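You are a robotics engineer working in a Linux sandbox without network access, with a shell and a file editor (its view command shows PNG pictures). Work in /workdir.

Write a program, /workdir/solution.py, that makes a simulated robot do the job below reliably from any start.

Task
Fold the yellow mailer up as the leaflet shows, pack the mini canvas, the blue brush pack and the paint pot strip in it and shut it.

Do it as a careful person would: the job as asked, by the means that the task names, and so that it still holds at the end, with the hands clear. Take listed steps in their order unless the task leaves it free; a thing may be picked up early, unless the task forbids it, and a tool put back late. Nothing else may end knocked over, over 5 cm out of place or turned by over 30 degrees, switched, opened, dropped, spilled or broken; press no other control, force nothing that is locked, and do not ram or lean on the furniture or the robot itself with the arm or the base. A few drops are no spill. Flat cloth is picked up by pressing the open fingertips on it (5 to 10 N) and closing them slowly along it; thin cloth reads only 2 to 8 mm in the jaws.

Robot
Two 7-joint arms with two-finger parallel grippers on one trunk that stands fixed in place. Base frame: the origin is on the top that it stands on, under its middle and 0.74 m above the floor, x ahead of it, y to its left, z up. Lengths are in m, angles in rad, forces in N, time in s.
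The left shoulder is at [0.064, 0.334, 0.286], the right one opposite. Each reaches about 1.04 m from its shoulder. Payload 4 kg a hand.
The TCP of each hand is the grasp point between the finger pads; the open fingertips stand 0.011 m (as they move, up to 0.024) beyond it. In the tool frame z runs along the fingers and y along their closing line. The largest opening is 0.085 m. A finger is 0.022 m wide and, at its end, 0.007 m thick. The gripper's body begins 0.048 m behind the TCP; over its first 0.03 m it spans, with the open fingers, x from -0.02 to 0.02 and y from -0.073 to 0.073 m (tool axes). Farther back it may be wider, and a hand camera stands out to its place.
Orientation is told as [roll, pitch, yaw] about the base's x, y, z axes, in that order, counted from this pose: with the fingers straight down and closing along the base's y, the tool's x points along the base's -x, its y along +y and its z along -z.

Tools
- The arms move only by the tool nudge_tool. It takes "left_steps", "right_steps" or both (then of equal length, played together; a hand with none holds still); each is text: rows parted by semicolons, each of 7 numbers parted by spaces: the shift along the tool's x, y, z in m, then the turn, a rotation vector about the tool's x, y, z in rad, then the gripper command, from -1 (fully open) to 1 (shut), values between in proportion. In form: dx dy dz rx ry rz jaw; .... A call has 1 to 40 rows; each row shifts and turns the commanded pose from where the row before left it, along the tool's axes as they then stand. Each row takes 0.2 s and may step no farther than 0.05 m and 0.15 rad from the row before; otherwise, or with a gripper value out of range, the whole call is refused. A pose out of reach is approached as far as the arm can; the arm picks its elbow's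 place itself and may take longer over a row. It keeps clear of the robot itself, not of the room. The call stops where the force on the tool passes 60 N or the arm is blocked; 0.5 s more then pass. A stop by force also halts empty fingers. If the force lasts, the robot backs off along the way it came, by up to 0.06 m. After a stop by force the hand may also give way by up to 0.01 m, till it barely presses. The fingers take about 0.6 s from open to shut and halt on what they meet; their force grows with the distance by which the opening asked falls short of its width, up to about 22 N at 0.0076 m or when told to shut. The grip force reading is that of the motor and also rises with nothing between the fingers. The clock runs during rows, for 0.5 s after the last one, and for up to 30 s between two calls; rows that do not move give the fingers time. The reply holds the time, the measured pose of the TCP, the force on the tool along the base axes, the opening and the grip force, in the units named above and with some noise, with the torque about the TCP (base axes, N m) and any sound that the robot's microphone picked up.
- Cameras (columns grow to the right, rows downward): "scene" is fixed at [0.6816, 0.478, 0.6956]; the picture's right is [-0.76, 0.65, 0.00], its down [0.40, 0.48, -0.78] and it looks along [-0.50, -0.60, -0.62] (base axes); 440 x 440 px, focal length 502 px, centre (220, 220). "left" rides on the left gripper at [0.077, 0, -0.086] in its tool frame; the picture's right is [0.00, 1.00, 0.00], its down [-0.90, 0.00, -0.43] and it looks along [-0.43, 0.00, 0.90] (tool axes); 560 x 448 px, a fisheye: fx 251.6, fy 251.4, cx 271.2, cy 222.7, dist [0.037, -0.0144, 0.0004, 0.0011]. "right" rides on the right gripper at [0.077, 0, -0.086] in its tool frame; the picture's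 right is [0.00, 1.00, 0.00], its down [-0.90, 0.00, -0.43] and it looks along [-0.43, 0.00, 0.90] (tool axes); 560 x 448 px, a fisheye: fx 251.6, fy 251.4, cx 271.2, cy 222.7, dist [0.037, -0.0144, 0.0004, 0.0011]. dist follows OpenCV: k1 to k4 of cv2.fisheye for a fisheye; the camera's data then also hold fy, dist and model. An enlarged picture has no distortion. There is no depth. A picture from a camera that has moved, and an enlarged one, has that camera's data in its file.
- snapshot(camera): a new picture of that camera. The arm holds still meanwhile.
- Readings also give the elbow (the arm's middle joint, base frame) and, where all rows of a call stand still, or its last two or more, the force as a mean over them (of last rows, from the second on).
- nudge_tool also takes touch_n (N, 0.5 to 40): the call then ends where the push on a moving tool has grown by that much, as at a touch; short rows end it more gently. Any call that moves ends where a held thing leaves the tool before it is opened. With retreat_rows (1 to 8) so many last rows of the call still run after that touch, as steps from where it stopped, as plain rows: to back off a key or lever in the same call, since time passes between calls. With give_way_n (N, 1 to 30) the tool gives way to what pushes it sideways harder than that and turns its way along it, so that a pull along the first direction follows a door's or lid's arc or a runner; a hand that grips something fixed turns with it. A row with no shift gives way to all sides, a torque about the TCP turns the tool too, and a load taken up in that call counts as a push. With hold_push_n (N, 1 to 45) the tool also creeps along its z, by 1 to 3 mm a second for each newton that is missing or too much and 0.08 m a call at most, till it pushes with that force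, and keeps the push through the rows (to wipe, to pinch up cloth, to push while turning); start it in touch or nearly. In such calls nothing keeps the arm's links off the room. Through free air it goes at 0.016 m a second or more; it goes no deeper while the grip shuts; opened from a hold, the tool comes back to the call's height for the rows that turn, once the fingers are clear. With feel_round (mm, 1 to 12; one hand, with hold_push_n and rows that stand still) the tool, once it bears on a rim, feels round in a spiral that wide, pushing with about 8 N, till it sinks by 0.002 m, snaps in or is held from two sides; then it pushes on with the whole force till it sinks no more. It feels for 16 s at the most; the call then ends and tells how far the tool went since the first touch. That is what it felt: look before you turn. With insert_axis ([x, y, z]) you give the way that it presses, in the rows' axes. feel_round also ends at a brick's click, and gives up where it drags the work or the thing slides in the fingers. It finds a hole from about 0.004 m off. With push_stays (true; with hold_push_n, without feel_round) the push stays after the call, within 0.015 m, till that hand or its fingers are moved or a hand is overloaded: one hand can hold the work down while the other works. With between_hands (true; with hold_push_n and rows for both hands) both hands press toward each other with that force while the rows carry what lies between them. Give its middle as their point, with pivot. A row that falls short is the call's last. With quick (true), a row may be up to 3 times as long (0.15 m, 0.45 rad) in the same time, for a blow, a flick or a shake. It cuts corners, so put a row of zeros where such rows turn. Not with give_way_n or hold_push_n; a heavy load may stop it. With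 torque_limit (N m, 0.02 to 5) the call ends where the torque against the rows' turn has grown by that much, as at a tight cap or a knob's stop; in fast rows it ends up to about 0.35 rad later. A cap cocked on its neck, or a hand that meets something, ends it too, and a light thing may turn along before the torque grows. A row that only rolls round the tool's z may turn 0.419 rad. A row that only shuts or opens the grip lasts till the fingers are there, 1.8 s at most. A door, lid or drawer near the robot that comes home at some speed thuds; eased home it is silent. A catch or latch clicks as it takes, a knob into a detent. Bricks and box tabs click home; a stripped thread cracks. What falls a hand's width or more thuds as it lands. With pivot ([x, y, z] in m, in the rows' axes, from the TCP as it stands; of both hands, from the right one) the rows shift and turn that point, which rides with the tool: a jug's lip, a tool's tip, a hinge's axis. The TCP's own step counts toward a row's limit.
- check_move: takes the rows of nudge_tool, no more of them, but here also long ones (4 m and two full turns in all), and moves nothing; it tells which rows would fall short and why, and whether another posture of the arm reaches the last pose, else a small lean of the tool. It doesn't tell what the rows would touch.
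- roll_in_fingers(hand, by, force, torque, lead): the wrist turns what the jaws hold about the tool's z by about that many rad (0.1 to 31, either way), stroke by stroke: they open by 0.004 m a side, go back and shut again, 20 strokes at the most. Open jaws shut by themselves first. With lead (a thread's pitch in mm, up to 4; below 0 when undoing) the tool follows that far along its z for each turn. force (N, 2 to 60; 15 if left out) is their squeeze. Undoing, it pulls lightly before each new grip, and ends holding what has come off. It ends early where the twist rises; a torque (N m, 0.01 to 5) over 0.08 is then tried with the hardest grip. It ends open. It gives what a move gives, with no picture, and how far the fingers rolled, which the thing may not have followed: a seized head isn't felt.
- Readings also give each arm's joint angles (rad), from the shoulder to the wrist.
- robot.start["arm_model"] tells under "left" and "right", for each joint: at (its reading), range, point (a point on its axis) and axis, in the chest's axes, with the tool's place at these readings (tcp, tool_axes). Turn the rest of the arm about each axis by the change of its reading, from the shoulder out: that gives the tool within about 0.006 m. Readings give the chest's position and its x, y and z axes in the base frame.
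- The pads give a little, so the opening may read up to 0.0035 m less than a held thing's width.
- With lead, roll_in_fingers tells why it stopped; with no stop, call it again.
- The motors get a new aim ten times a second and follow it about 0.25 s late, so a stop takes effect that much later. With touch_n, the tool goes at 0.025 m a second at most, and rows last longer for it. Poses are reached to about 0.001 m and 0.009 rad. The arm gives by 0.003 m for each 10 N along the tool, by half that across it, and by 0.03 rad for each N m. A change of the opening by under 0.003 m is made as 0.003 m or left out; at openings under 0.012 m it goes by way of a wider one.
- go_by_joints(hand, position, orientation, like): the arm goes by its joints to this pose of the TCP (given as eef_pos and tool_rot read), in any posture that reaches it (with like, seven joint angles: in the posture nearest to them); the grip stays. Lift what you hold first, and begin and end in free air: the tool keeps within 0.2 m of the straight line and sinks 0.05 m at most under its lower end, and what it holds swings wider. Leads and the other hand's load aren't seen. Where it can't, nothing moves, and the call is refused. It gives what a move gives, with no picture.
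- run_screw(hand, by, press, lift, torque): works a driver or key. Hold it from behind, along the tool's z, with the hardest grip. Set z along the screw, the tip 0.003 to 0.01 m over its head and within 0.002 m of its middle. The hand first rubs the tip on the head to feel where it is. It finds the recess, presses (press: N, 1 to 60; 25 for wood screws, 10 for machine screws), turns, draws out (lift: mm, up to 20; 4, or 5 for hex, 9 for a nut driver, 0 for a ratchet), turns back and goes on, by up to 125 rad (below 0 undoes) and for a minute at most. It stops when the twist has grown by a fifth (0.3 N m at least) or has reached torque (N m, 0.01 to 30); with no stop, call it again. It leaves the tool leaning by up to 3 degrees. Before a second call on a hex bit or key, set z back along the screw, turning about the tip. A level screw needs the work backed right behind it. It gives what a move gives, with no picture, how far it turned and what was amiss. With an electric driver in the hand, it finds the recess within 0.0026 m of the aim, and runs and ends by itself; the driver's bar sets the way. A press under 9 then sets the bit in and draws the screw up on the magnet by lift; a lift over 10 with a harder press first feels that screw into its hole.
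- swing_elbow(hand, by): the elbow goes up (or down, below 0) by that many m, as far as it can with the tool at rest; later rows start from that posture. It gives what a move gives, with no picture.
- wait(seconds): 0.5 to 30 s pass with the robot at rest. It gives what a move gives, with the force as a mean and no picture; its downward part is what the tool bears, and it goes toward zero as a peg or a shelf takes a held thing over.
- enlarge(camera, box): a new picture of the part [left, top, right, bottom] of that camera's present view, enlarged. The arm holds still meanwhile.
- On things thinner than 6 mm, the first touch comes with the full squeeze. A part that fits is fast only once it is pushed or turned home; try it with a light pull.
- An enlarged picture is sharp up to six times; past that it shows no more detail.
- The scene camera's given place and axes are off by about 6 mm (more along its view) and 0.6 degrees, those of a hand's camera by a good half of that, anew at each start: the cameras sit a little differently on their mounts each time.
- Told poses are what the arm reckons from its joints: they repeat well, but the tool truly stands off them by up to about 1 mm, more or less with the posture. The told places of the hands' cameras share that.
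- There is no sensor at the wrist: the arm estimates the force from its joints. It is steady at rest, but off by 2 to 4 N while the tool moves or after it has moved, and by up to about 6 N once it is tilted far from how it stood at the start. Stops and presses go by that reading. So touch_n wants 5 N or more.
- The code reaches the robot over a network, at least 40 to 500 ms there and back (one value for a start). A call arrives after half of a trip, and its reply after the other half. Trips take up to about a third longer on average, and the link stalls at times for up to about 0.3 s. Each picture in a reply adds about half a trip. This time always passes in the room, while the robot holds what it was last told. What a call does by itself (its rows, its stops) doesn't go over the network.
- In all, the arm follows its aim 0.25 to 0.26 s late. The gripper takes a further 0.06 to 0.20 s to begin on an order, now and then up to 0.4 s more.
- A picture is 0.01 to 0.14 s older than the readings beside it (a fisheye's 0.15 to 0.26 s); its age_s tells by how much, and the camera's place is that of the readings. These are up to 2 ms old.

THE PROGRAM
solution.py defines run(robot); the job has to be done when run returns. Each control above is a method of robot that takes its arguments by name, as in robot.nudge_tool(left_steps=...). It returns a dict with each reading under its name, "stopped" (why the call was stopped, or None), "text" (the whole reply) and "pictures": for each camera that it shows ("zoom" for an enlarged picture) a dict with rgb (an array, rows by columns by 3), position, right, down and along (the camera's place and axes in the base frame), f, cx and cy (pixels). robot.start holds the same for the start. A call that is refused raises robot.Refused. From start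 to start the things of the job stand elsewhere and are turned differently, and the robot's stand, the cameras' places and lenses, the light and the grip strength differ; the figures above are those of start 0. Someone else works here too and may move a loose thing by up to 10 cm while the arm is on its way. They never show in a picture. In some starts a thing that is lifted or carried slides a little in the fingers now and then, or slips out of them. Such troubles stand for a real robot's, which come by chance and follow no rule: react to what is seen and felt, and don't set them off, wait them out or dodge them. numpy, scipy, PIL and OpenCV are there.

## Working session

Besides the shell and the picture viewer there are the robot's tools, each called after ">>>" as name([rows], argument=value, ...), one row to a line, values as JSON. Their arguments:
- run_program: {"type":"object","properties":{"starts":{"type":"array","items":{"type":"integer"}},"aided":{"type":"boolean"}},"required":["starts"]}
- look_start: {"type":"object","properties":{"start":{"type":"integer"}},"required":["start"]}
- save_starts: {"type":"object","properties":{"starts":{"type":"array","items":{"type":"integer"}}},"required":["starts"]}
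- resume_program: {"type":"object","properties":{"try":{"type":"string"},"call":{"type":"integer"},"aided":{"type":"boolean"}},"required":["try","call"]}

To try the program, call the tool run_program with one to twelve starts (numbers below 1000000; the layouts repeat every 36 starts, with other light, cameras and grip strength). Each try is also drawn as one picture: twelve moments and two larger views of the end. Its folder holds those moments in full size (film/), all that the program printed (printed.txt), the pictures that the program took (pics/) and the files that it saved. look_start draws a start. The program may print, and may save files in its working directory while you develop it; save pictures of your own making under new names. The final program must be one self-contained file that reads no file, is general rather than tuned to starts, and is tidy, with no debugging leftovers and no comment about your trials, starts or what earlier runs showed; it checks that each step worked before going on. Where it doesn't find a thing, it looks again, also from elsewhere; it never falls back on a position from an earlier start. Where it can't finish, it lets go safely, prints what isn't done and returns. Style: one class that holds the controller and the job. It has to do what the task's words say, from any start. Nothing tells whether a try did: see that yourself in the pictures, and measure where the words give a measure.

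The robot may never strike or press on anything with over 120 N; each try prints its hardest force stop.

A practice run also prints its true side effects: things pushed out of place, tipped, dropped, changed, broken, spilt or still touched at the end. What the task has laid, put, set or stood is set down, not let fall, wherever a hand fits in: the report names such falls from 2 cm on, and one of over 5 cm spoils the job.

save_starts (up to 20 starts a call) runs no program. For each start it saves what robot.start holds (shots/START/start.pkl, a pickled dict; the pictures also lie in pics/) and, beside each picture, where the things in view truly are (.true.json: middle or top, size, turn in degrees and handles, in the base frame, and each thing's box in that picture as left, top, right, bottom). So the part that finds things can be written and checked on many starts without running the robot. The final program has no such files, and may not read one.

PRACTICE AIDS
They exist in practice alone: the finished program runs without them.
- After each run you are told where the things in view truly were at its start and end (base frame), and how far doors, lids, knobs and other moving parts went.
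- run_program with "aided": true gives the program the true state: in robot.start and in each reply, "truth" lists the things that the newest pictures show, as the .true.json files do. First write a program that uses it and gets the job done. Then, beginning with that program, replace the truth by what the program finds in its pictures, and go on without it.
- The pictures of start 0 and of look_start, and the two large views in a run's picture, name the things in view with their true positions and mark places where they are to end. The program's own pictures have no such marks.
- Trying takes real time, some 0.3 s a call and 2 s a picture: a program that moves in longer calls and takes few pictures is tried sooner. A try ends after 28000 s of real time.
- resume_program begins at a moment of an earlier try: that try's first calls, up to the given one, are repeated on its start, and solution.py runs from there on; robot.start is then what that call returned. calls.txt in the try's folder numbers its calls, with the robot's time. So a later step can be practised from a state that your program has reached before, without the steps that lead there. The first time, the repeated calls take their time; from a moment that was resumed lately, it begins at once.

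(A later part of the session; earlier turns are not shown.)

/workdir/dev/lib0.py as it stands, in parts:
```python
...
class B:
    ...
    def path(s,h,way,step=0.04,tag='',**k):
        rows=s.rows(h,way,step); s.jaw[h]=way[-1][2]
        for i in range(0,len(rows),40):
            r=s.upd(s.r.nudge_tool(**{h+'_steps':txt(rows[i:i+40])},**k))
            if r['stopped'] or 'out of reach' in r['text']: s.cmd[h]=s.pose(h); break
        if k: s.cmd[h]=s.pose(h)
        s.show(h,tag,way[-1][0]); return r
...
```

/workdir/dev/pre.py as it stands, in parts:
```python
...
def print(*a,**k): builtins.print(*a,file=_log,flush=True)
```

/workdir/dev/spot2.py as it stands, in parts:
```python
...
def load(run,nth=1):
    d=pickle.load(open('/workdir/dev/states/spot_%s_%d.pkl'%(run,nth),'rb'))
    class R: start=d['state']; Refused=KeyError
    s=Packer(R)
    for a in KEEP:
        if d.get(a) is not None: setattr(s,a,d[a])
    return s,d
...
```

View /workdir/runs/083_start453/film.png

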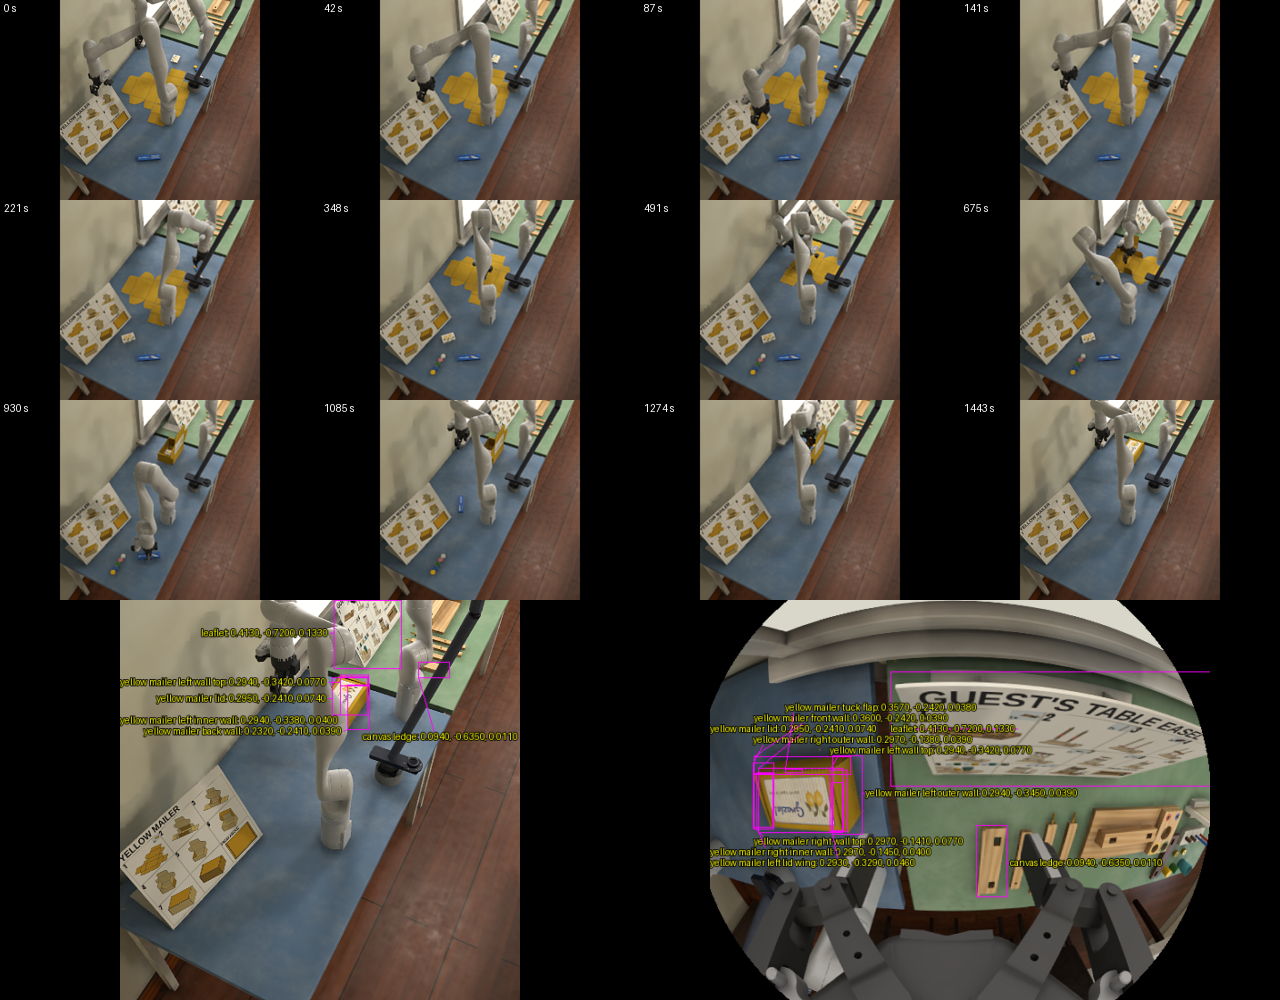

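```bash
cd /workdir; cat runs/083_start450/pics/591_right.json | head -c 600; echo; cat > dev/inbox.py <<'E'
import sys,glob,json,os,numpy as np
from PIL import Image, ImageDraw
ims=[]
for d in sorted(glob.glob('/workdir/runs/%s*'%sys.argv[1])):
    best=None
    fs=sorted(glob.glob(d+'/pics/*_left.json')+glob.glob(d+'/pics/*_right.json'),key=lambda f:int(os.path.basename(f).split('_')[0]))
    for f in fs:
        j=json.load(open(f)); p=np.array(j['position']); a=np.array(j['along'])
        if 0.225<p[2]<0.245 and abs(p[0]-0.29)<0.04 and 0.04<abs(p[1]+0.24)<0.12 and a[2]<-0.85: best=f
    if not best: print(d,'none'); continue
    im=Image.open(best.replace('.json','.png')).convert('RGB').crop((120,60,440,340))
    ImageDraw.Draw(im).text((3,3),d.split('/')[-1]+' '+os.path.basename(best),fill=(255,0,0))
    ims.append(im)
M=Image.new('RGB',(320*4,280*((len(ims)+3)//4)))
for k,i in enumerate(ims): M.paste(i,((k%4)*320,(k//4)*280))
M.save('/tmp/m.png')
E
python dev/inbox.py 083
```

```text
{"position": [0.4576, -0.542, 0.405], "right": [-0.0022, -1.0, -0.0022], "down": [-0.9016, 0.0011, 0.4327], "along": [-0.4327, 0.0029, -0.9016], "f": 251.6, "cx": 271.2, "cy": 222.7, "fy": 251.4, "dist": [0.037, -0.0144, 0.0004, 0.0011], "model": "fisheye", "age_s": 0.215}
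```

View /tmp/m.png

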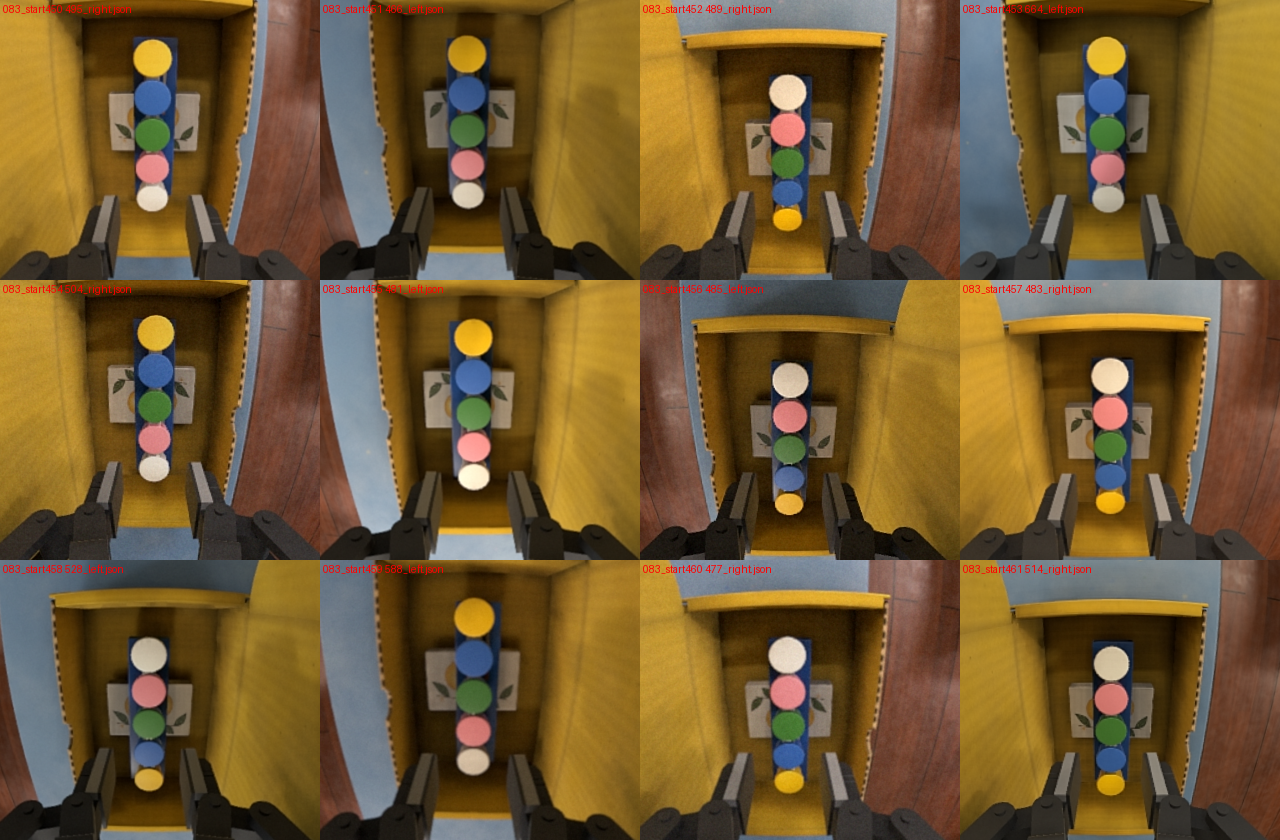

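```bash
cd /workdir; cp solution.py dev/final_v82.py; cmp dev/job.py dev/v82/job.py && echo same; cp dev/wrapper.py solution.py; cat solution.py
```

```text
same
import sys; sys.path.insert(0,'/workdir/dev')
from harness import *
def run(robot):
    Dev(robot).go()
```

>>> run_program(starts=[465,472,473,474,481,482,483,485,508,510], aided=true)

```text
start 465: the program ran to its end; ended at 1211 s after 611 calls; force stops 0; side effects: none; picture: runs/084_start465/film.png
truly, at the start (base frame, m): yellow mailer middle [0.163, -0.169, 0.002], turned -88.0 degrees; mini canvas middle [0.348, -0.404, 0.008], turned 148.0 degrees; yellow mailer inside top [0.167, -0.169, 0.003], turned -88.0 degrees; blue brush pack middle [0.215, 0.231, 0.008], turned 123.0 degrees; paint pot strip middle [0.07, -0.551, 0.009], turned -44.0 degrees; yellow mailer left lid wing middle [0.361, -0.043, 0.002], turned to 0.0 degrees (shut 90.0, open 0.0); yellow mailer lid middle [0.365, -0.163, 0.002], turned to -0.0 degrees (shut 90.0, open 0.0); yellow mailer left back ear middle [0.259, -0.037, 0.002], turned to 0.0 degrees (shut 90.0, open 0.0); yellow mailer tuck flap middle [0.461, -0.16, 0.002], turned to -0.0 degrees (shut 90.0, open 0.0); yellow mailer back wall middle [0.265, -0.166, 0.002], turned to -0.0 degrees (shut 90.0, open 0.0); yellow mailer left outer wall middle [0.159, -0.029, 0.002], turned to -0.0 degrees (shut 90.0, open 0.0); yellow mailer left wall top middle [0.157, 0.012, 0.002], turned to 0.0 degrees (shut 90.0, open 0.0); yellow mailer right lid wing middle [0.369, -0.283, 0.002], turned to 0.0 degrees (shut 90.0, open 0.0); yellow mailer left inner wall middle [0.156, 0.053, 0.002], turned to 0.0 degrees (shut 90.0, open 0.0);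 yellow mailer right back ear middle [0.268, -0.295, 0.002], turned to 0.0 degrees (shut 90.0, open 0.0); leaflet middle [0.435, 0.295, 0.133], turned -86.0 degrees
truly, at the end (base frame, m): yellow mailer left wall top middle [0.297, -0.341, 0.076], turned to 92.0 degrees (shut 90.0, open 0.0); yellow mailer right wall top middle [0.297, -0.141, 0.077], turned to 89.6 degrees (shut 90.0, open 0.0); leaflet middle [0.436, 0.295, 0.133], turned -85.0 degrees; yellow mailer left outer wall middle [0.297, -0.345, 0.039], turned to 89.6 degrees (shut 90.0, open 0.0); yellow mailer right outer wall middle [0.297, -0.138, 0.039], turned to 89.6 degrees (shut 90.0, open 0.0); yellow mailer left lid wing middle [0.296, -0.33, 0.046], turned to 97.5 degrees (shut 90.0, open 0.0); yellow mailer left inner wall middle [0.297, -0.338, 0.039], turned to 87.4 degrees (shut 90.0, open 0.0); yellow mailer right lid wing middle [0.296, -0.153, 0.046], turned to 97.3 degrees (shut 90.0, open 0.0); yellow mailer right inner wall middle [0.297, -0.145, 0.04], turned to 89.9 degrees (shut 90.0, open 0.0); yellow mailer lid middle [0.297, -0.241, 0.074], turned to 91.1 degrees (shut 90.0, open 0.0); yellow mailer front wall middle [0.362, -0.241, 0.039], turned to 89.3 degrees (shut 90.0, open 0.0); yellow mailer tuck flap middle [0.358, -0.241, 0.038], turned to 88.5 degrees (shut 90.0, open 0.0); yellow mailer back wall middle [0.234, -0.241, 0.039], turned to 91.0 degrees (shut 90.0, open 0.0)
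truly, parts that move: yellow mailer left lid wing turns from 90 (shut) to 0 (open) degrees: 0 at the start, 0 to 169.5 on the way, 97.5 at the end; yellow mailer lid turns from 90 (shut) to 0 (open) degrees: -0 at the start, -53.6 to 91.1 on the way, 91.1 at the end; yellow mailer left back ear turns from 90 (shut) to 0 (open) degrees: 0 at the start, 0 to 165.1 on the way, 89.6 at the end; yellow mailer tuck flap turns from 90 (shut) to 0 (open) degrees: -0 at the start, -0 to 111.2 on the way, 88.5 at the end; yellow mailer back wall turns from 90 (shut) to 0 (open) degrees: -0 at the start, -0.5 to 91 on the way, 91 at the end; yellow mailer left outer wall turns from 90 (shut) to 0 (open) degrees: -0 at the start, -0 to 90.3 on the way, 89.6 at the end; yellow mailer left wall top turns from 90 (shut) to 0 (open) degrees: 0 at the start, 0 to 93.3 on the way, 92 at the end; yellow mailer right lid wing turns from 90 (shut) to 0 (open) degrees: 0 at the start, 0 to 168.9 on the way, 97.3 at the end

start 472: the program ran to its end; ended at 1183 s after 587 calls; force stops 0; side effects: none; picture: runs/084_start472/film.png
truly, at the start (base frame, m): yellow mailer middle [0.157, 0.109, 0.002], turned -95.0 degrees; mini canvas middle [0.431, -0.129, 0.008], turned -9.0 degrees; yellow mailer inside top [0.161, 0.109, 0.003], turned -95.0 degrees; blue brush pack middle [0.211, 0.65, 0.008], turned -137.0 degrees; paint pot strip middle [0.07, -0.23, 0.009], turned 178.0 degrees; leaflet middle [0.499, 0.615, 0.133], turned -93.0 degrees; yellow mailer lid middle [0.357, 0.092, 0.002], turned to -0.0 degrees (shut 90.0, open 0.0); yellow mailer right lid wing middle [0.348, -0.028, 0.002], turned to 0.0 degrees (shut 90.0, open 0.0); yellow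 mailer tuck flap middle [0.453, 0.084, 0.002], turned to -0.0 degrees (shut 90.0, open 0.0); yellow mailer back wall middle [0.258, 0.1, 0.002], turned to -0.0 degrees (shut 90.0, open 0.0); yellow mailer right back ear middle [0.246, -0.028, 0.002], turned to 0.0 degrees (shut 90.0, open 0.0); yellow mailer left lid wing middle [0.368, 0.212, 0.002], turned to 0.0 degrees (shut 90.0, open 0.0); yellow mailer left back ear middle [0.267, 0.229, 0.002], turned to 0.0 degrees (shut 90.0, open 0.0); yellow mailer right outer wall middle [0.145, -0.032, 0.002], turned to -0.0 degrees (shut 90.0, open 0.0); yellow mailer right wall top middle [0.142, -0.072, 0.002], turned to 0.0 degrees (shut 90.0, open 0.0); yellow mailer right inner wall middle [0.138, -0.112, 0.002], turned to 0.0 degrees (shut 90.0, open 0.0)
truly, at the end (base frame, m): yellow mailer left wall top middle [0.295, -0.341, 0.077], turned to 87.7 degrees (shut 90.0, open 0.0); yellow mailer right wall top middle [0.294, -0.141, 0.077], turned to 87.6 degrees (shut 90.0, open 0.0); leaflet middle [0.463, -0.77, 0.133], turned -90.0 degrees; yellow mailer left outer wall middle [0.295, -0.345, 0.039], turned to 89.6 degrees (shut 90.0, open 0.0); yellow mailer right outer wall middle [0.294, -0.138, 0.039], turned to 89.7 degrees (shut 90.0, open 0.0); yellow mailer left inner wall middle [0.295, -0.337, 0.04], turned to 91.7 degrees (shut 90.0, open 0.0); yellow mailer left lid wing middle [0.294, -0.329, 0.046], turned to 97.7 degrees (shut 90.0, open 0.0); yellow mailer right inner wall middle [0.294, -0.145, 0.04], turned to 91.8 degrees (shut 90.0, open 0.0); yellow mailer right lid wing middle [0.293, -0.154, 0.046], turned to 99.6 degrees (shut 90.0, open 0.0); yellow mailer lid middle [0.294, -0.241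, 0.074], turned to 91.1 degrees (shut 90.0, open 0.0); yellow mailer front wall middle [0.359, -0.241, 0.039], turned to 89.3 degrees (shut 90.0, open 0.0); yellow mailer tuck flap middle [0.356, -0.241, 0.038], turned to 88.6 degrees (shut 90.0, open 0.0); canvas ledge middle [0.144, -0.685, 0.011], turned -180.0 degrees; yellow mailer back wall middle [0.231, -0.241, 0.039], turned to 91.0 degrees (shut 90.0, open 0.0); easel head rail middle [0.144, -0.76, 0.007], turned 0.0 degrees
truly, parts that move: yellow mailer lid turns from 90 (shut) to 0 (open) degrees: -0 at the start, -53.9 to 91.1 on the way, 91.1 at the end; yellow mailer right lid wing turns from 90 (shut) to 0 (open) degrees: 0 at the start, 0 to 171.9 on the way, 99.6 at the end; yellow mailer tuck flap turns from 90 (shut) to 0 (open) degrees: -0 at the start, -0.5 to 111.5 on the way, 88.6 at the end; yellow mailer back wall turns from 90 (shut) to 0 (open) degrees: -0 at the start, -0.3 to 91 on the way, 91 at the end; yellow mailer right back ear turns from 90 (shut) to 0 (open) degrees: 0 at the start, 0 to 164.3 on the way, 89.6 at the end; yellow mailer left lid wing turns from 90 (shut) to 0 (open) degrees: 0 at the start, 0 to 168.3 on the way, 97.7 at the end; yellow mailer left back ear turns from 90 (shut) to 0 (open) degrees: 0 at the start, 0 to 166 on the way, 89.6 at the end; yellow mailer right outer wall turns from 90 (shut) to 0 (open) degrees: -0 at the start, -0 to 90.4 on the way, 89.7 at the end

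start 473: the program ran to its end; ended at 1350 s after 688 calls; force stops 0; side effects: none; picture: runs/084_start473/film.png
truly, at the start (base frame, m): yellow mailer middle [0.192, 0.169, 0.002], turned -92.0 degrees; mini canvas middle [0.23, -0.153, 0.008], turned -129.0 degrees; yellow mailer inside top [0.196, 0.169, 0.003], turned -92.0 degrees; blue brush pack middle [0.221, 0.527, 0.008], turned 21.0 degrees; paint pot strip middle [0.042, -0.153, 0.009], turned -147.0 degrees; leaflet middle [0.474, 0.593, 0.133], turned -101.0 degrees; yellow mailer right lid wing middle [0.389, 0.041, 0.002], turned to 0.0 degrees (shut 90.0, open 0.0); yellow mailer right back ear middle [0.287, 0.036, 0.002], turned to 0.0 degrees (shut 90.0, open 0.0); yellow mailer lid middle [0.393, 0.161, 0.002], turned to -0.0 degrees (shut 90.0, open 0.0); yellow mailer back wall middle [0.294, 0.165, 0.002], turned to -0.0 degrees (shut 90.0, open 0.0); yellow mailer tuck flap middle [0.489, 0.158, 0.002], turned to -0.0 degrees (shut 90.0, open 0.0); yellow mailer right outer wall middle [0.187, 0.028, 0.002], turned to -0.0 degrees (shut 90.0, open 0.0); yellow mailer right wall top middle [0.185, -0.013, 0.002], turned to 0.0 degrees (shut 90.0, open 0.0); yellow mailer right inner wall middle [0.184, -0.053, 0.002], turned to 0.0 degrees (shut 90.0, open 0.0); yellow mailer left lid wing middle [0.398, 0.281, 0.002], turned to 0.0 degrees (shut 90.0, open 0.0); yellow mailer left back ear middle [0.297, 0.294, 0.002], turned to 0.0 degrees (shut 90.0, open 0.0)
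truly, at the end (base frame, m): yellow mailer middle [0.298, -0.244, 0.002], turned 89.0 degrees; yellow mailer right wall top middle [0.299, -0.144, 0.077], turned to 87.4 degrees (shut 90.0, open 0.0); yellow mailer left wall top middle [0.297, -0.344, 0.077], turned to 89.2 degrees (shut 90.0, open 0.0); leaflet middle [0.463, -0.77, 0.133], turned -90.0 degrees; yellow mailer right outer wall middle [0.299, -0.141, 0.039], turned to 89.7 degrees (shut 90.0, open 0.0); yellow mailer left outer wall middle [0.297, -0.348, 0.039], turned to 89.6 degrees (shut 90.0, open 0.0); yellow mailer right inner wall middle [0.299, -0.148, 0.04], turned to 92.0 degrees (shut 90.0, open 0.0); yellow mailer right lid wing middle [0.298, -0.156, 0.046], turned to 97.4 degrees (shut 90.0, open 0.0); yellow mailer left lid wing middle [0.296, -0.333, 0.046], turned to 96.9 degrees (shut 90.0, open 0.0); yellow mailer left inner wall middle [0.297, -0.341, 0.04], turned to 90.3 degrees (shut 90.0, open 0.0); yellow mailer lid middle [0.298, -0.244, 0.074], turned to 91.2 degrees (shut 90.0, open 0.0); yellow mailer front wall middle [0.363, -0.245, 0.039], turned to 89.4 degrees (shut 90.0, open 0.0); yellow mailer tuck flap middle [0.36, -0.245, 0.038], turned to 88.5 degrees (shut 90.0, open 0.0); canvas ledge middle [0.144, -0.685, 0.011], turned 180.0 degrees; yellow mailer back wall middle [0.235, -0.244, 0.039], turned to 90.9 degrees (shut 90.0, open 0.0); easel head rail middle [0.144, -0.76, 0.007], turned 0.0 degrees
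truly, parts that move: yellow mailer right lid wing turns from 90 (shut) to 0 (open) degrees: 0 at the start, 0 to 169 on the way, 97.4 at the end; yellow mailer right back ear turns from 90 (shut) to 0 (open) degrees: 0 at the start, 0 to 164.8 on the way, 89.6 at the end; yellow mailer lid turns from 90 (shut) to 0 (open) degrees: -0 at the start, -54.1 to 91.2 on the way, 91.2 at the end; yellow mailer back wall turns from 90 (shut) to 0 (open) degrees: -0 at the start, -0 to 90.9 on the way, 90.9 at the end; yellow mailer tuck flap turns from 90 (shut) to 0 (open) degrees: -0 at the start, -1 to 111.2 on the way, 88.5 at the end; yellow mailer right outer wall turns from 90 (shut) to 0 (open) degrees: -0 at the start, -0 to 90.5 on the way, 89.7 at the end; yellow mailer right wall top turns from 90 (shut) to 0 (open) degrees: 0 at the start, 0 to 89.2 on the way, 87.4 at the end; yellow mailer right inner wall turns from 90 (shut) to 0 (open) degrees: 0 at the start, 0 to 125.3 on the way, 92 at the end

start 474: the program ran to its end; ended at 1144 s after 596 calls; force stops 0; side effects: none; picture: runs/084_start474/film.png
truly, at the start (base frame, m): yellow mailer middle [0.179, 0.148, 0.002], turned -115.0 degrees; mini canvas middle [0.085, -0.186, 0.008], turned -38.0 degrees; yellow mailer inside top [0.183, 0.147, 0.003], turned -115.0 degrees; blue brush pack middle [0.095, 0.701, 0.008], turned -152.0 degrees; paint pot strip middle [0.21, -0.187, 0.009], turned 110.0 degrees; leaflet middle [0.394, 0.645, 0.133], turned -103.0 degrees; yellow mailer lid middle [0.362, 0.064, 0.002], turned to -0.0 degrees (shut 90.0, open 0.0); yellow mailer tuck flap middle [0.45, 0.023, 0.002], turned to -0.0 degrees (shut 90.0, open 0.0); yellow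 mailer right lid wing middle [0.312, -0.046, 0.002], turned to 0.0 degrees (shut 90.0, open 0.0); yellow mailer back wall middle [0.272, 0.106, 0.002], turned to -0.0 degrees (shut 90.0, open 0.0); yellow mailer right back ear middle [0.216, -0.011, 0.002], turned to 0.0 degrees (shut 90.0, open 0.0); yellow mailer left lid wing middle [0.413, 0.173, 0.002], turned to 0.0 degrees (shut 90.0, open 0.0); yellow mailer left inner wall middle [0.273, 0.35, 0.002], turned to 0.0 degrees (shut 90.0, open 0.0); yellow mailer left back ear middle [0.325, 0.223, 0.002], turned to 0.0 degrees (shut 90.0, open 0.0); yellow mailer left wall top middle [0.256, 0.313, 0.002], turned to 0.0 degrees (shut 90.0, open 0.0); yellow mailer right outer wall middle [0.12, 0.02, 0.002], turned to -0.0 degrees (shut 90.0, open 0.0)
truly, at the end (base frame, m): leaflet middle [0.414, -0.724, 0.133], turned -90.0 degrees; yellow mailer right wall top middle [0.298, -0.139, 0.077], turned to 87.7 degrees (shut 90.0, open 0.0); yellow mailer left wall top middle [0.295, -0.34, 0.077], turned to 88.8 degrees (shut 90.0, open 0.0); yellow mailer right outer wall middle [0.298, -0.136, 0.039], turned to 89.7 degrees (shut 90.0, open 0.0); yellow mailer right lid wing middle [0.297, -0.151, 0.046], turned to 97.3 degrees (shut 90.0, open 0.0); yellow mailer right inner wall middle [0.298, -0.143, 0.04], turned to 91.8 degrees (shut 90.0, open 0.0); yellow mailer left outer wall middle [0.295, -0.343, 0.039], turned to 89.6 degrees (shut 90.0, open 0.0); yellow mailer left lid wing middle [0.294, -0.328, 0.046], turned to 96.7 degrees (shut 90.0, open 0.0); yellow mailer left inner wall middle [0.296, -0.336, 0.04], turned to 90.7 degrees (shut 90.0, open 0.0); yellow mailer lid middle [0.296, -0.24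, 0.074], turned to 91.2 degrees (shut 90.0, open 0.0); yellow mailer front wall middle [0.361, -0.24, 0.039], turned to 89.4 degrees (shut 90.0, open 0.0); yellow mailer tuck flap middle [0.358, -0.24, 0.038], turned to 88.4 degrees (shut 90.0, open 0.0); yellow mailer back wall middle [0.233, -0.239, 0.039], turned to 90.9 degrees (shut 90.0, open 0.0); canvas ledge middle [0.094, -0.635, 0.011], turned -180.0 degrees
truly, parts that move: yellow mailer lid turns from 90 (shut) to 0 (open) degrees: -0 at the start, -54.5 to 91.2 on the way, 91.2 at the end; yellow mailer tuck flap turns from 90 (shut) to 0 (open) degrees: -0 at the start, -0.3 to 111.6 on the way, 88.4 at the end; yellow mailer right lid wing turns from 90 (shut) to 0 (open) degrees: 0 at the start, 0 to 168.7 on the way, 97.3 at the end; yellow mailer back wall turns from 90 (shut) to 0 (open) degrees: -0 at the start, -0.5 to 90.9 on the way, 90.9 at the end; yellow mailer right back ear turns from 90 (shut) to 0 (open) degrees: 0 at the start, 0 to 164.9 on the way, 90.1 at the end; yellow mailer left lid wing turns from 90 (shut) to 0 (open) degrees: 0 at the start, 0 to 168.4 on the way, 96.7 at the end; yellow mailer left inner wall turns from 90 (shut) to 0 (open) degrees: 0 at the start, 0 to 121.6 on the way, 90.7 at the end; yellow mailer left back ear turns from 90 (shut) to 0 (open) degrees: 0 at the start, 0 to 164.4 on the way, 89.6 at the end

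start 481: the program ran to its end; ended at 1202 s after 578 calls; force stops 0; side effects: none; picture: runs/084_start481/film.png
truly, at the start (base frame, m): yellow mailer middle [0.205, 0.135, 0.002], turned -58.0 degrees; mini canvas middle [0.241, -0.249, 0.008], turned 165.0 degrees; yellow mailer inside top [0.209, 0.137, 0.003], turned -58.0 degrees; blue brush pack middle [0.041, 0.644, 0.008], turned 139.0 degrees; paint pot strip middle [0.122, -0.157, 0.009], turned -125.0 degrees; leaflet middle [0.403, 0.598, 0.133], turned -96.0 degrees; yellow mailer right back ear middle [0.359, 0.079, 0.002], turned to 0.0 degrees (shut 90.0, open 0.0); yellow mailer right outer wall middle [0.28, 0.015, 0.002], turned to -0.0 degrees (shut 90.0, open 0.0); yellow mailer right lid wing middle [0.44, 0.14, 0.002], turned to 0.0 degrees (shut 90.0, open 0.0); yellow mailer right wall top middle [0.302, -0.019, 0.002], turned to 0.0 degrees (shut 90.0, open 0.0); yellow mailer right inner wall middle [0.323, -0.054, 0.002], turned to 0.0 degrees (shut 90.0, open 0.0); yellow mailer back wall middle [0.292, 0.189, 0.002], turned to -0.0 degrees (shut 90.0, open 0.0); yellow mailer lid middle [0.376, 0.242, 0.002], turned to -0.0 degrees (shut 90.0, open 0.0); yellow mailer right front ear middle [0.189, -0.028, 0.002], turned to -0.0 degrees (shut 90.0, open 0.0); yellow mailer tuck flap middle [0.458, 0.293, 0.002], turned to -0.0 degrees (shut 90.0, open 0.0); yellow mailer front wall middle [0.12, 0.081, 0.002], turned to 0.0 degrees (shut 90.0, open 0.0)
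truly, at the end (base frame, m): yellow mailer right wall top middle [0.295, -0.14, 0.077], turned to 87.6 degrees (shut 90.0, open 0.0); yellow mailer left wall top middle [0.292, -0.34, 0.077], turned to 89.3 degrees (shut 90.0, open 0.0); leaflet middle [0.463, -0.77, 0.133], turned -90.0 degrees; yellow mailer right outer wall middle [0.295, -0.137, 0.039], turned to 89.6 degrees (shut 90.0, open 0.0); yellow mailer left outer wall middle [0.292, -0.344, 0.039], turned to 89.6 degrees (shut 90.0, open 0.0); yellow mailer right inner wall middle [0.295, -0.144, 0.04], turned to 91.8 degrees (shut 90.0, open 0.0); yellow mailer right lid wing middle [0.294, -0.153, 0.046], turned to 99.1 degrees (shut 90.0, open 0.0); yellow mailer left inner wall middle [0.292, -0.337, 0.04], turned to 90.2 degrees (shut 90.0, open 0.0); yellow mailer left lid wing middle [0.291, -0.328, 0.046], turned to 98.1 degrees (shut 90.0, open 0.0); yellow mailer lid middle [0.293, -0.24, 0.074], turned to 91.3 degrees (shut 90.0, open 0.0); yellow mailer front wall middle [0.358, -0.241, 0.039], turned to 89.5 degrees (shut 90.0, open 0.0); canvas ledge middle [0.144, -0.685, 0.011], turned -180.0 degrees; yellow mailer back wall middle [0.23, -0.239, 0.039], turned to 90.8 degrees (shut 90.0, open 0.0); easel head rail middle [0.144, -0.76, 0.007], turned 0.0 degrees
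truly, parts that move: yellow mailer right back ear turns from 90 (shut) to 0 (open) degrees: 0 at the start, 0 to 164.2 on the way, 89.6 at the end; yellow mailer right outer wall turns from 90 (shut) to 0 (open) degrees: -0 at the start, -0 to 90.5 on the way, 89.6 at the end; yellow mailer right lid wing turns from 90 (shut) to 0 (open) degrees: 0 at the start, 0 to 171.8 on the way, 99.1 at the end; yellow mailer right wall top turns from 90 (shut) to 0 (open) degrees: 0 at the start, 0 to 89.2 on the way, 87.6 at the end; yellow mailer right inner wall turns from 90 (shut) to 0 (open) degrees: 0 at the start, 0 to 126.1 on the way, 91.8 at the end; yellow mailer back wall turns from 90 (shut) to 0 (open) degrees: -0 at the start, -0.7 to 90.8 on the way, 90.8 at the end; yellow mailer lid turns from 90 (shut) to 0 (open) degrees: -0 at the start, -54.1 to 91.3 on the way, 91.3 at the end; yellow mailer right front ear turns from 90 (shut) to 0 (open) degrees: -0 at the start, -26 to 155.1 on the way, 89.6 at the end

start 482: the program ran to its end; ended at 1257 s after 568 calls; force stops 0; side effects: none; picture: runs/084_start482/film.png
truly, at the start (base frame, m): yellow mailer middle [0.24, -0.033, 0.002], turned -65.0 degrees; mini canvas middle [0.186, -0.299, 0.008], turned 80.0 degrees; yellow mailer inside top [0.243, -0.031, 0.003], turned -65.0 degrees; blue brush pack middle [0.17, 0.425, 0.008], turned 23.0 degrees; paint pot strip middle [0.027, -0.161, 0.009], turned 86.0 degrees; yellow mailer left lid wing middle [0.371, 0.162, 0.002], turned to 0.0 degrees (shut 90.0, open 0.0); yellow mailer tuck flap middle [0.509, 0.095, 0.002], turned to -0.0 degrees (shut 90.0, open 0.0); yellow mailer lid middle [0.422, 0.053, 0.002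], turned to -0.0 degrees (shut 90.0, open 0.0); yellow mailer right inner wall middle [0.335, -0.234, 0.002], turned to 0.0 degrees (shut 90.0, open 0.0); yellow mailer left back ear middle [0.275, 0.127, 0.002], turned to 0.0 degrees (shut 90.0, open 0.0); yellow mailer back wall middle [0.332, 0.011, 0.002], turned to -0.0 degrees (shut 90.0, open 0.0); yellow mailer right wall top middle [0.317, -0.197, 0.002], turned to 0.0 degrees (shut 90.0, open 0.0); yellow mailer right lid wing middle [0.473, -0.055, 0.002], turned to 0.0 degrees (shut 90.0, open 0.0); yellow mailer right back ear middle [0.385, -0.106, 0.002], turned to 0.0 degrees (shut 90.0, open 0.0); yellow mailer right outer wall middle [0.3, -0.16, 0.002], turned to -0.0 degrees (shut 90.0, open 0.0); yellow mailer left outer wall middle [0.179, 0.095, 0.002], turned to -0.0 degrees (shut 90.0, open 0.0)
truly, at the end (base frame, m): yellow mailer right wall top middle [0.297, -0.14, 0.077], turned to 87.5 degrees (shut 90.0, open 0.0); yellow mailer left wall top middle [0.295, -0.341, 0.077], turned to 89.3 degrees (shut 90.0, open 0.0); yellow mailer right outer wall middle [0.297, -0.137, 0.039], turned to 89.7 degrees (shut 90.0, open 0.0); yellow mailer left outer wall middle [0.295, -0.344, 0.039], turned to 89.6 degrees (shut 90.0, open 0.0); yellow mailer right inner wall middle [0.297, -0.144, 0.04], turned to 91.9 degrees (shut 90.0, open 0.0); yellow mailer right lid wing middle [0.295, -0.152, 0.046], turned to 97.8 degrees (shut 90.0, open 0.0); yellow mailer left lid wing middle [0.294, -0.329, 0.046], turned to 96.6 degrees (shut 90.0, open 0.0); yellow mailer left inner wall middle [0.295, -0.337, 0.04], turned to 90.2 degrees (shut 90.0, open 0.0); yellow mailer left back ear middle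 [0.26, -0.34, 0.037], turned to 89.6 degrees (shut 90.0, open 0.0); yellow mailer lid middle [0.295, -0.241, 0.074], turned to 91.2 degrees (shut 90.0, open 0.0); leaflet middle [0.463, -0.87, 0.133], turned -90.0 degrees; yellow mailer front wall middle [0.36, -0.241, 0.039], turned to 89.4 degrees (shut 90.0, open 0.0); yellow mailer back wall middle [0.232, -0.24, 0.039], turned to 90.9 degrees (shut 90.0, open 0.0)
truly, parts that move: yellow mailer left lid wing turns from 90 (shut) to 0 (open) degrees: 0 at the start, 0 to 167.8 on the way, 96.6 at the end; yellow mailer tuck flap turns from 90 (shut) to 0 (open) degrees: -0 at the start, -0.4 to 111.5 on the way, 88.5 at the end; yellow mailer lid turns from 90 (shut) to 0 (open) degrees: -0 at the start, -54.4 to 91.2 on the way, 91.2 at the end; yellow mailer right inner wall turns from 90 (shut) to 0 (open) degrees: 0 at the start, 0 to 123.5 on the way, 91.9 at the end; yellow mailer left back ear turns from 90 (shut) to 0 (open) degrees: 0 at the start, 0 to 164.6 on the way, 89.6 at the end; yellow mailer back wall turns from 90 (shut) to 0 (open) degrees: -0 at the start, -0.2 to 90.9 on the way, 90.9 at the end; yellow mailer right wall top turns from 90 (shut) to 0 (open) degrees: 0 at the start, 0 to 89.1 on the way, 87.5 at the end; yellow mailer right lid wing turns from 90 (shut) to 0 (open) degrees: 0 at the start, 0 to 169.1 on the way, 97.8 at the end

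start 483: the program ran to its end; ended at 1165 s after 618 calls; force stops 0; side effects: none; picture: runs/084_start483/film.png
truly, at the start (base frame, m): yellow mailer middle [0.202, 0.144, 0.002], turned -83.0 degrees; mini canvas middle [0.257, -0.2, 0.008], turned -127.0 degrees; yellow mailer inside top [0.206, 0.145, 0.003], turned -83.0 degrees; blue brush pack middle [0.241, 0.53, 0.008], turned -34.0 degrees; paint pot strip middle [0.096, -0.164, 0.009], turned -74.0 degrees; leaflet middle [0.47, 0.588, 0.133], turned -91.0 degrees; yellow mailer right lid wing middle [0.417, 0.05, 0.002], turned to 0.0 degrees (shut 90.0, open 0.0); yellow mailer right back ear middle [0.318, 0.029, 0.002], turned to 0.0 degrees (shut 90.0, open 0.0); yellow mailer lid middle [0.402, 0.17, 0.002], turned to -0.0 degrees (shut 90.0, open 0.0); yellow mailer back wall middle [0.303, 0.157, 0.002], turned to -0.0 degrees (shut 90.0, open 0.0); yellow mailer right outer wall middle [0.22, 0.004, 0.002], turned to -0.0 degrees (shut 90.0, open 0.0); yellow mailer right wall top middle [0.225, -0.036, 0.002], turned to 0.0 degrees (shut 90.0, open 0.0); yellow mailer tuck flap middle [0.497, 0.182, 0.002], turned to -0.0 degrees (shut 90.0, open 0.0); yellow mailer right inner wall middle [0.23, -0.076, 0.002], turned to 0.0 degrees (shut 90.0, open 0.0); yellow mailer left lid wing middle [0.387, 0.289, 0.002], turned to 0.0 degrees (shut 90.0, open 0.0); yellow mailer left back ear middle [0.285, 0.285, 0.002], turned to 0.0 degrees (shut 90.0, open 0.0)
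truly, at the end (base frame, m): yellow mailer right wall top middle [0.297, -0.142, 0.077], turned to 89.1 degrees (shut 90.0, open 0.0); yellow mailer left wall top middle [0.295, -0.343, 0.077], turned to 89.6 degrees (shut 90.0, open 0.0); leaflet middle [0.463, -0.77, 0.133], turned -90.0 degrees; yellow mailer right outer wall middle [0.297, -0.139, 0.039], turned to 89.6 degrees (shut 90.0, open 0.0); yellow mailer left outer wall middle [0.294, -0.346, 0.039], turned to 89.6 degrees (shut 90.0, open 0.0); yellow mailer right lid wing middle [0.296, -0.154, 0.046], turned to 96.6 degrees (shut 90.0, open 0.0); yellow mailer right inner wall middle [0.297, -0.146, 0.04], turned to 90.3 degrees (shut 90.0, open 0.0); yellow mailer left inner wall middle [0.295, -0.339, 0.04], turned to 89.9 degrees (shut 90.0, open 0.0); yellow mailer left lid wing middle [0.294, -0.33, 0.046], turned to 98.2 degrees (shut 90.0, open 0.0); yellow mailer lid middle [0.296, -0.242, 0.074], turned to 91.2 degrees (shut 90.0, open 0.0); yellow mailer front wall middle [0.36, -0.243, 0.039], turned to 89.4 degrees (shut 90.0, open 0.0); canvas ledge middle [0.144, -0.685, 0.011], turned 180.0 degrees; yellow mailer back wall middle [0.232, -0.242, 0.039], turned to 91.0 degrees (shut 90.0, open 0.0); easel head rail middle [0.144, -0.76, 0.007], turned 0.0 degrees
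truly, parts that move: yellow mailer right lid wing turns from 90 (shut) to 0 (open) degrees: 0 at the start, 0 to 168.7 on the way, 96.6 at the end; yellow mailer right back ear turns from 90 (shut) to 0 (open) degrees: 0 at the start, 0 to 163.7 on the way, 89.6 at the end; yellow mailer lid turns from 90 (shut) to 0 (open) degrees: -0 at the start, -54 to 91.2 on the way, 91.2 at the end; yellow mailer back wall turns from 90 (shut) to 0 (open) degrees: -0 at the start, -0 to 91 on the way, 91 at the end; yellow mailer right outer wall turns from 90 (shut) to 0 (open) degrees: -0 at the start, -0 to 90.5 on the way, 89.6 at the end; yellow mailer right wall top turns from 90 (shut) to 0 (open) degrees: 0 at the start, 0 to 90.7 on the way, 89.1 at the end; yellow mailer tuck flap turns from 90 (shut) to 0 (open) degrees: -0 at the start, -0.1 to 111.5 on the way, 88.5 at the end; yellow mailer right inner wall turns from 90 (shut) to 0 (open) degrees: 0 at the start, 0 to 125.8 on the way, 90.3 at the end

start 485: the program ran to its end; ended at 1251 s after 623 calls; force stops 0; side effects: none; picture: runs/084_start485/film.png
truly, at the start (base frame, m): yellow mailer middle [0.233, 0.075, 0.002], turned -102.0 degrees; mini canvas middle [0.311, -0.285, 0.008], turned -124.0 degrees; yellow mailer inside top [0.237, 0.075, 0.003], turned -102.0 degrees; blue brush pack middle [0.171, 0.428, 0.008], turned -88.0 degrees; yellow mailer right lid wing middle [0.406, -0.083, 0.002], turned to 0.0 degrees (shut 90.0, open 0.0); leaflet middle [0.5, 0.453, 0.133], turned -92.0 degrees; yellow mailer lid middle [0.43, 0.035, 0.002], turned to -0.0 degrees (shut 90.0, open 0.0); yellow mailer tuck flap middle [0.525, 0.016, 0.002], turned to -0.0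 degrees (shut 90.0, open 0.0); yellow mailer left lid wing middle [0.455, 0.153, 0.002], turned to 0.0 degrees (shut 90.0, open 0.0); yellow mailer right back ear middle [0.305, -0.071, 0.002], turned to 0.0 degrees (shut 90.0, open 0.0); yellow mailer left back ear middle [0.357, 0.182, 0.002], turned to 0.0 degrees (shut 90.0, open 0.0); yellow mailer back wall middle [0.333, 0.055, 0.002], turned to -0.0 degrees (shut 90.0, open 0.0); yellow mailer left inner wall middle [0.277, 0.293, 0.002], turned to 0.0 degrees (shut 90.0, open 0.0); yellow mailer left wall top middle [0.269, 0.254, 0.002], turned to 0.0 degrees (shut 90.0, open 0.0); yellow mailer left outer wall middle [0.261, 0.214, 0.002], turned to -0.0 degrees (shut 90.0, open 0.0); yellow mailer right outer wall middle [0.205, -0.063, 0.002], turned to -0.0 degrees (shut 90.0, open 0.0)
truly, at the end (base frame, m): yellow mailer left wall top middle [0.299, -0.341, 0.077], turned to 90.3 degrees (shut 90.0, open 0.0); yellow mailer right wall top middle [0.295, -0.141, 0.077], turned to 88.0 degrees (shut 90.0, open 0.0); yellow mailer left outer wall middle [0.299, -0.344, 0.039], turned to 89.6 degrees (shut 90.0, open 0.0); yellow mailer right outer wall middle [0.295, -0.137, 0.039], turned to 89.6 degrees (shut 90.0, open 0.0); yellow mailer right lid wing middle [0.294, -0.152, 0.046], turned to 97.0 degrees (shut 90.0, open 0.0); yellow mailer left inner wall middle [0.298, -0.337, 0.04], turned to 89.2 degrees (shut 90.0, open 0.0); yellow mailer right inner wall middle [0.295, -0.144, 0.04], turned to 91.5 degrees (shut 90.0, open 0.0); yellow mailer left lid wing middle [0.297, -0.328, 0.046], turned to 98.9 degrees (shut 90.0, open 0.0); yellow mailer lid middle [0.297, -0.241, 0.074], turned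 to 91.1 degrees (shut 90.0, open 0.0); yellow mailer front wall middle [0.361, -0.24, 0.039], turned to 89.3 degrees (shut 90.0, open 0.0); yellow mailer tuck flap middle [0.358, -0.24, 0.038], turned to 88.5 degrees (shut 90.0, open 0.0); leaflet middle [0.463, -0.87, 0.133], turned -90.0 degrees; yellow mailer back wall middle [0.234, -0.242, 0.039], turned to 91.0 degrees (shut 90.0, open 0.0)
truly, parts that move: yellow mailer right lid wing turns from 90 (shut) to 0 (open) degrees: 0 at the start, 0 to 171.3 on the way, 97 at the end; yellow mailer lid turns from 90 (shut) to 0 (open) degrees: -0 at the start, -53.9 to 91.2 on the way, 91.1 at the end; yellow mailer tuck flap turns from 90 (shut) to 0 (open) degrees: -0 at the start, -0.5 to 113 on the way, 88.5 at the end; yellow mailer left lid wing turns from 90 (shut) to 0 (open) degrees: 0 at the start, 0 to 171.8 on the way, 98.9 at the end; yellow mailer right back ear turns from 90 (shut) to 0 (open) degrees: 0 at the start, 0 to 165.9 on the way, 89.6 at the end; yellow mailer left back ear turns from 90 (shut) to 0 (open) degrees: 0 at the start, 0 to 164.4 on the way, 89.6 at the end; yellow mailer back wall turns from 90 (shut) to 0 (open) degrees: -0 at the start, -0.4 to 91 on the way, 91 at the end; yellow mailer left inner wall turns from 90 (shut) to 0 (open) degrees: 0 at the start, 0 to 124.5 on the way, 89.2 at the end

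start 508: the program ran to its end; ended at 1178 s after 613 calls; force stops 0; side effects: none; picture: runs/084_start508/film.png
truly, at the start (base frame, m): yellow mailer middle [0.157, 0.109, 0.002], turned -95.0 degrees; mini canvas middle [0.431, -0.129, 0.008], turned -9.0 degrees; yellow mailer inside top [0.161, 0.109, 0.003], turned -95.0 degrees; blue brush pack middle [0.211, 0.65, 0.008], turned -137.0 degrees; paint pot strip middle [0.07, -0.23, 0.009], turned 178.0 degrees; leaflet middle [0.499, 0.615, 0.133], turned -93.0 degrees; yellow mailer lid middle [0.357, 0.092, 0.002], turned to -0.0 degrees (shut 90.0, open 0.0); yellow mailer tuck flap middle [0.453, 0.084, 0.002], turned to -0.0 degrees (shut 90.0, open 0.0); yellow mailer right lid wing middle [0.348, -0.028, 0.002], turned to 0.0 degrees (shut 90.0, open 0.0); yellow mailer back wall middle [0.258, 0.1, 0.002], turned to -0.0 degrees (shut 90.0, open 0.0); yellow mailer left lid wing middle [0.368, 0.212, 0.002], turned to 0.0 degrees (shut 90.0, open 0.0); yellow mailer right back ear middle [0.246, -0.028, 0.002], turned to 0.0 degrees (shut 90.0, open 0.0); yellow mailer left back ear middle [0.267, 0.229, 0.002], turned to 0.0 degrees (shut 90.0, open 0.0); yellow mailer right outer wall middle [0.145, -0.032, 0.002], turned to -0.0 degrees (shut 90.0, open 0.0); yellow mailer right wall top middle [0.142, -0.072, 0.002], turned to 0.0 degrees (shut 90.0, open 0.0); yellow mailer left outer wall middle [0.168, 0.249, 0.002], turned to -0.0 degrees (shut 90.0, open 0.0)
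truly, at the end (base frame, m): yellow mailer right wall top middle [0.297, -0.14, 0.077], turned to 88.5 degrees (shut 90.0, open 0.0); yellow mailer left wall top middle [0.295, -0.34, 0.077], turned to 88.5 degrees (shut 90.0, open 0.0); leaflet middle [0.463, -0.77, 0.133], turned -90.0 degrees; yellow mailer right outer wall middle [0.297, -0.137, 0.039], turned to 89.6 degrees (shut 90.0, open 0.0); yellow mailer left outer wall middle [0.295, -0.344, 0.039], turned to 89.6 degrees (shut 90.0, open 0.0); yellow mailer right lid wing middle [0.296, -0.152, 0.046], turned to 97.5 degrees (shut 90.0, open 0.0); yellow mailer right inner wall middle [0.297, -0.144, 0.04], turned to 90.9 degrees (shut 90.0, open 0.0); yellow mailer left lid wing middle [0.294, -0.329, 0.046], turned to 96.5 degrees (shut 90.0, open 0.0); yellow mailer left inner wall middle [0.295, -0.336, 0.04], turned to 90.9 degrees (shut 90.0, open 0.0); yellow mailer lid middle [0.296, -0.24, 0.074], turned to 91.2 degrees (shut 90.0, open 0.0); yellow mailer front wall middle [0.36, -0.241, 0.039], turned to 89.4 degrees (shut 90.0, open 0.0); canvas ledge middle [0.144, -0.685, 0.011], turned -180.0 degrees; yellow mailer back wall middle [0.233, -0.239, 0.039], turned to 90.9 degrees (shut 90.0, open 0.0)
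truly, parts that move: yellow mailer lid turns from 90 (shut) to 0 (open) degrees: -0 at the start, -54.9 to 91.2 on the way, 91.2 at the end; yellow mailer tuck flap turns from 90 (shut) to 0 (open) degrees: -0 at the start, -1 to 111.3 on the way, 88.5 at the end; yellow mailer right lid wing turns from 90 (shut) to 0 (open) degrees: 0 at the start, 0 to 168.4 on the way, 97.5 at the end; yellow mailer back wall turns from 90 (shut) to 0 (open) degrees: -0 at the start, -0.1 to 90.9 on the way, 90.9 at the end; yellow mailer left lid wing turns from 90 (shut) to 0 (open) degrees: 0 at the start, 0 to 170.5 on the way, 96.5 at the end; yellow mailer right back ear turns from 90 (shut) to 0 (open) degrees: 0 at the start, 0 to 163.7 on the way, 89.6 at the end; yellow mailer left back ear turns from 90 (shut) to 0 (open) degrees: 0 at the start, 0 to 165.4 on the way, 89.6 at the end; yellow mailer right outer wall turns from 90 (shut) to 0 (open) degrees: -0 at the start, -0 to 90.5 on the way, 89.6 at the end

start 510: the program ran to its end; ended at 1143 s after 554 calls; force stops 0; side effects: none; picture: runs/084_start510/film.png
truly, at the start (base frame, m): yellow mailer middle [0.18, 0.148, 0.002], turned -115.0 degrees; mini canvas middle [0.085, -0.186, 0.008], turned -38.0 degrees; yellow mailer inside top [0.183, 0.147, 0.003], turned -115.0 degrees; blue brush pack middle [0.095, 0.701, 0.008], turned -152.0 degrees; paint pot strip middle [0.21, -0.188, 0.009], turned 110.0 degrees; leaflet middle [0.395, 0.644, 0.133], turned -103.0 degrees; yellow mailer lid middle [0.362, 0.064, 0.002], turned to -0.0 degrees (shut 90.0, open 0.0); yellow mailer tuck flap middle [0.45, 0.023, 0.002], turned to -0.0 degrees (shut 90.0, open 0.0);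 yellow mailer right lid wing middle [0.312, -0.046, 0.002], turned to 0.0 degrees (shut 90.0, open 0.0); yellow mailer back wall middle [0.272, 0.105, 0.002], turned to -0.0 degrees (shut 90.0, open 0.0); yellow mailer right back ear middle [0.216, -0.011, 0.002], turned to 0.0 degrees (shut 90.0, open 0.0); yellow mailer left lid wing middle [0.413, 0.173, 0.002], turned to 0.0 degrees (shut 90.0, open 0.0); yellow mailer left back ear middle [0.325, 0.223, 0.002], turned to 0.0 degrees (shut 90.0, open 0.0); yellow mailer right outer wall middle [0.12, 0.02, 0.002], turned to -0.0 degrees (shut 90.0, open 0.0); yellow mailer right wall top middle [0.103, -0.017, 0.002], turned to 0.0 degrees (shut 90.0, open 0.0); yellow mailer right inner wall middle [0.086, -0.053, 0.002], turned to 0.0 degrees (shut 90.0, open 0.0)
truly, at the end (base frame, m): leaflet middle [0.416, -0.719, 0.133], turned -91.0 degrees; yellow mailer right wall top middle [0.3, -0.144, 0.077], turned to 88.0 degrees (shut 90.0, open 0.0); yellow mailer left wall top middle [0.298, -0.344, 0.077], turned to 87.9 degrees (shut 90.0, open 0.0); yellow mailer right outer wall middle [0.3, -0.141, 0.039], turned to 89.6 degrees (shut 90.0, open 0.0); yellow mailer left outer wall middle [0.298, -0.348, 0.039], turned to 89.6 degrees (shut 90.0, open 0.0); yellow mailer right lid wing middle [0.299, -0.156, 0.046], turned to 97.3 degrees (shut 90.0, open 0.0); yellow mailer right inner wall middle [0.3, -0.148, 0.04], turned to 91.4 degrees (shut 90.0, open 0.0); yellow mailer left lid wing middle [0.297, -0.332, 0.046], turned to 97.2 degrees (shut 90.0, open 0.0); yellow mailer left inner wall middle [0.298, -0.34, 0.04], turned to 91.6 degrees (shut 90.0, open 0.0); yellow mailer lid middle [0.299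, -0.244, 0.074], turned to 91.1 degrees (shut 90.0, open 0.0); yellow mailer front wall middle [0.363, -0.245, 0.039], turned to 89.3 degrees (shut 90.0, open 0.0); yellow mailer tuck flap middle [0.36, -0.245, 0.038], turned to 88.6 degrees (shut 90.0, open 0.0); canvas ledge middle [0.094, -0.635, 0.011], turned 180.0 degrees; yellow mailer back wall middle [0.235, -0.243, 0.039], turned to 91.0 degrees (shut 90.0, open 0.0)
truly, parts that move: yellow mailer lid turns from 90 (shut) to 0 (open) degrees: -0 at the start, -54.5 to 91.1 on the way, 91.1 at the end; yellow mailer tuck flap turns from 90 (shut) to 0 (open) degrees: -0 at the start, -0.2 to 112 on the way, 88.6 at the end; yellow mailer right lid wing turns from 90 (shut) to 0 (open) degrees: 0 at the start, 0 to 168.9 on the way, 97.3 at the end; yellow mailer back wall turns from 90 (shut) to 0 (open) degrees: -0 at the start, -0.4 to 91 on the way, 91 at the end; yellow mailer right back ear turns from 90 (shut) to 0 (open) degrees: 0 at the start, 0 to 162.4 on the way, 89.6 at the end; yellow mailer left lid wing turns from 90 (shut) to 0 (open) degrees: 0 at the start, 0 to 170.7 on the way, 97.2 at the end; yellow mailer left back ear turns from 90 (shut) to 0 (open) degrees: 0 at the start, 0 to 162 on the way, 89.6 at the end; yellow mailer right outer wall turns from 90 (shut) to 0 (open) degrees: -0 at the start, -0.1 to 90.4 on the way, 89.6 at the end
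```

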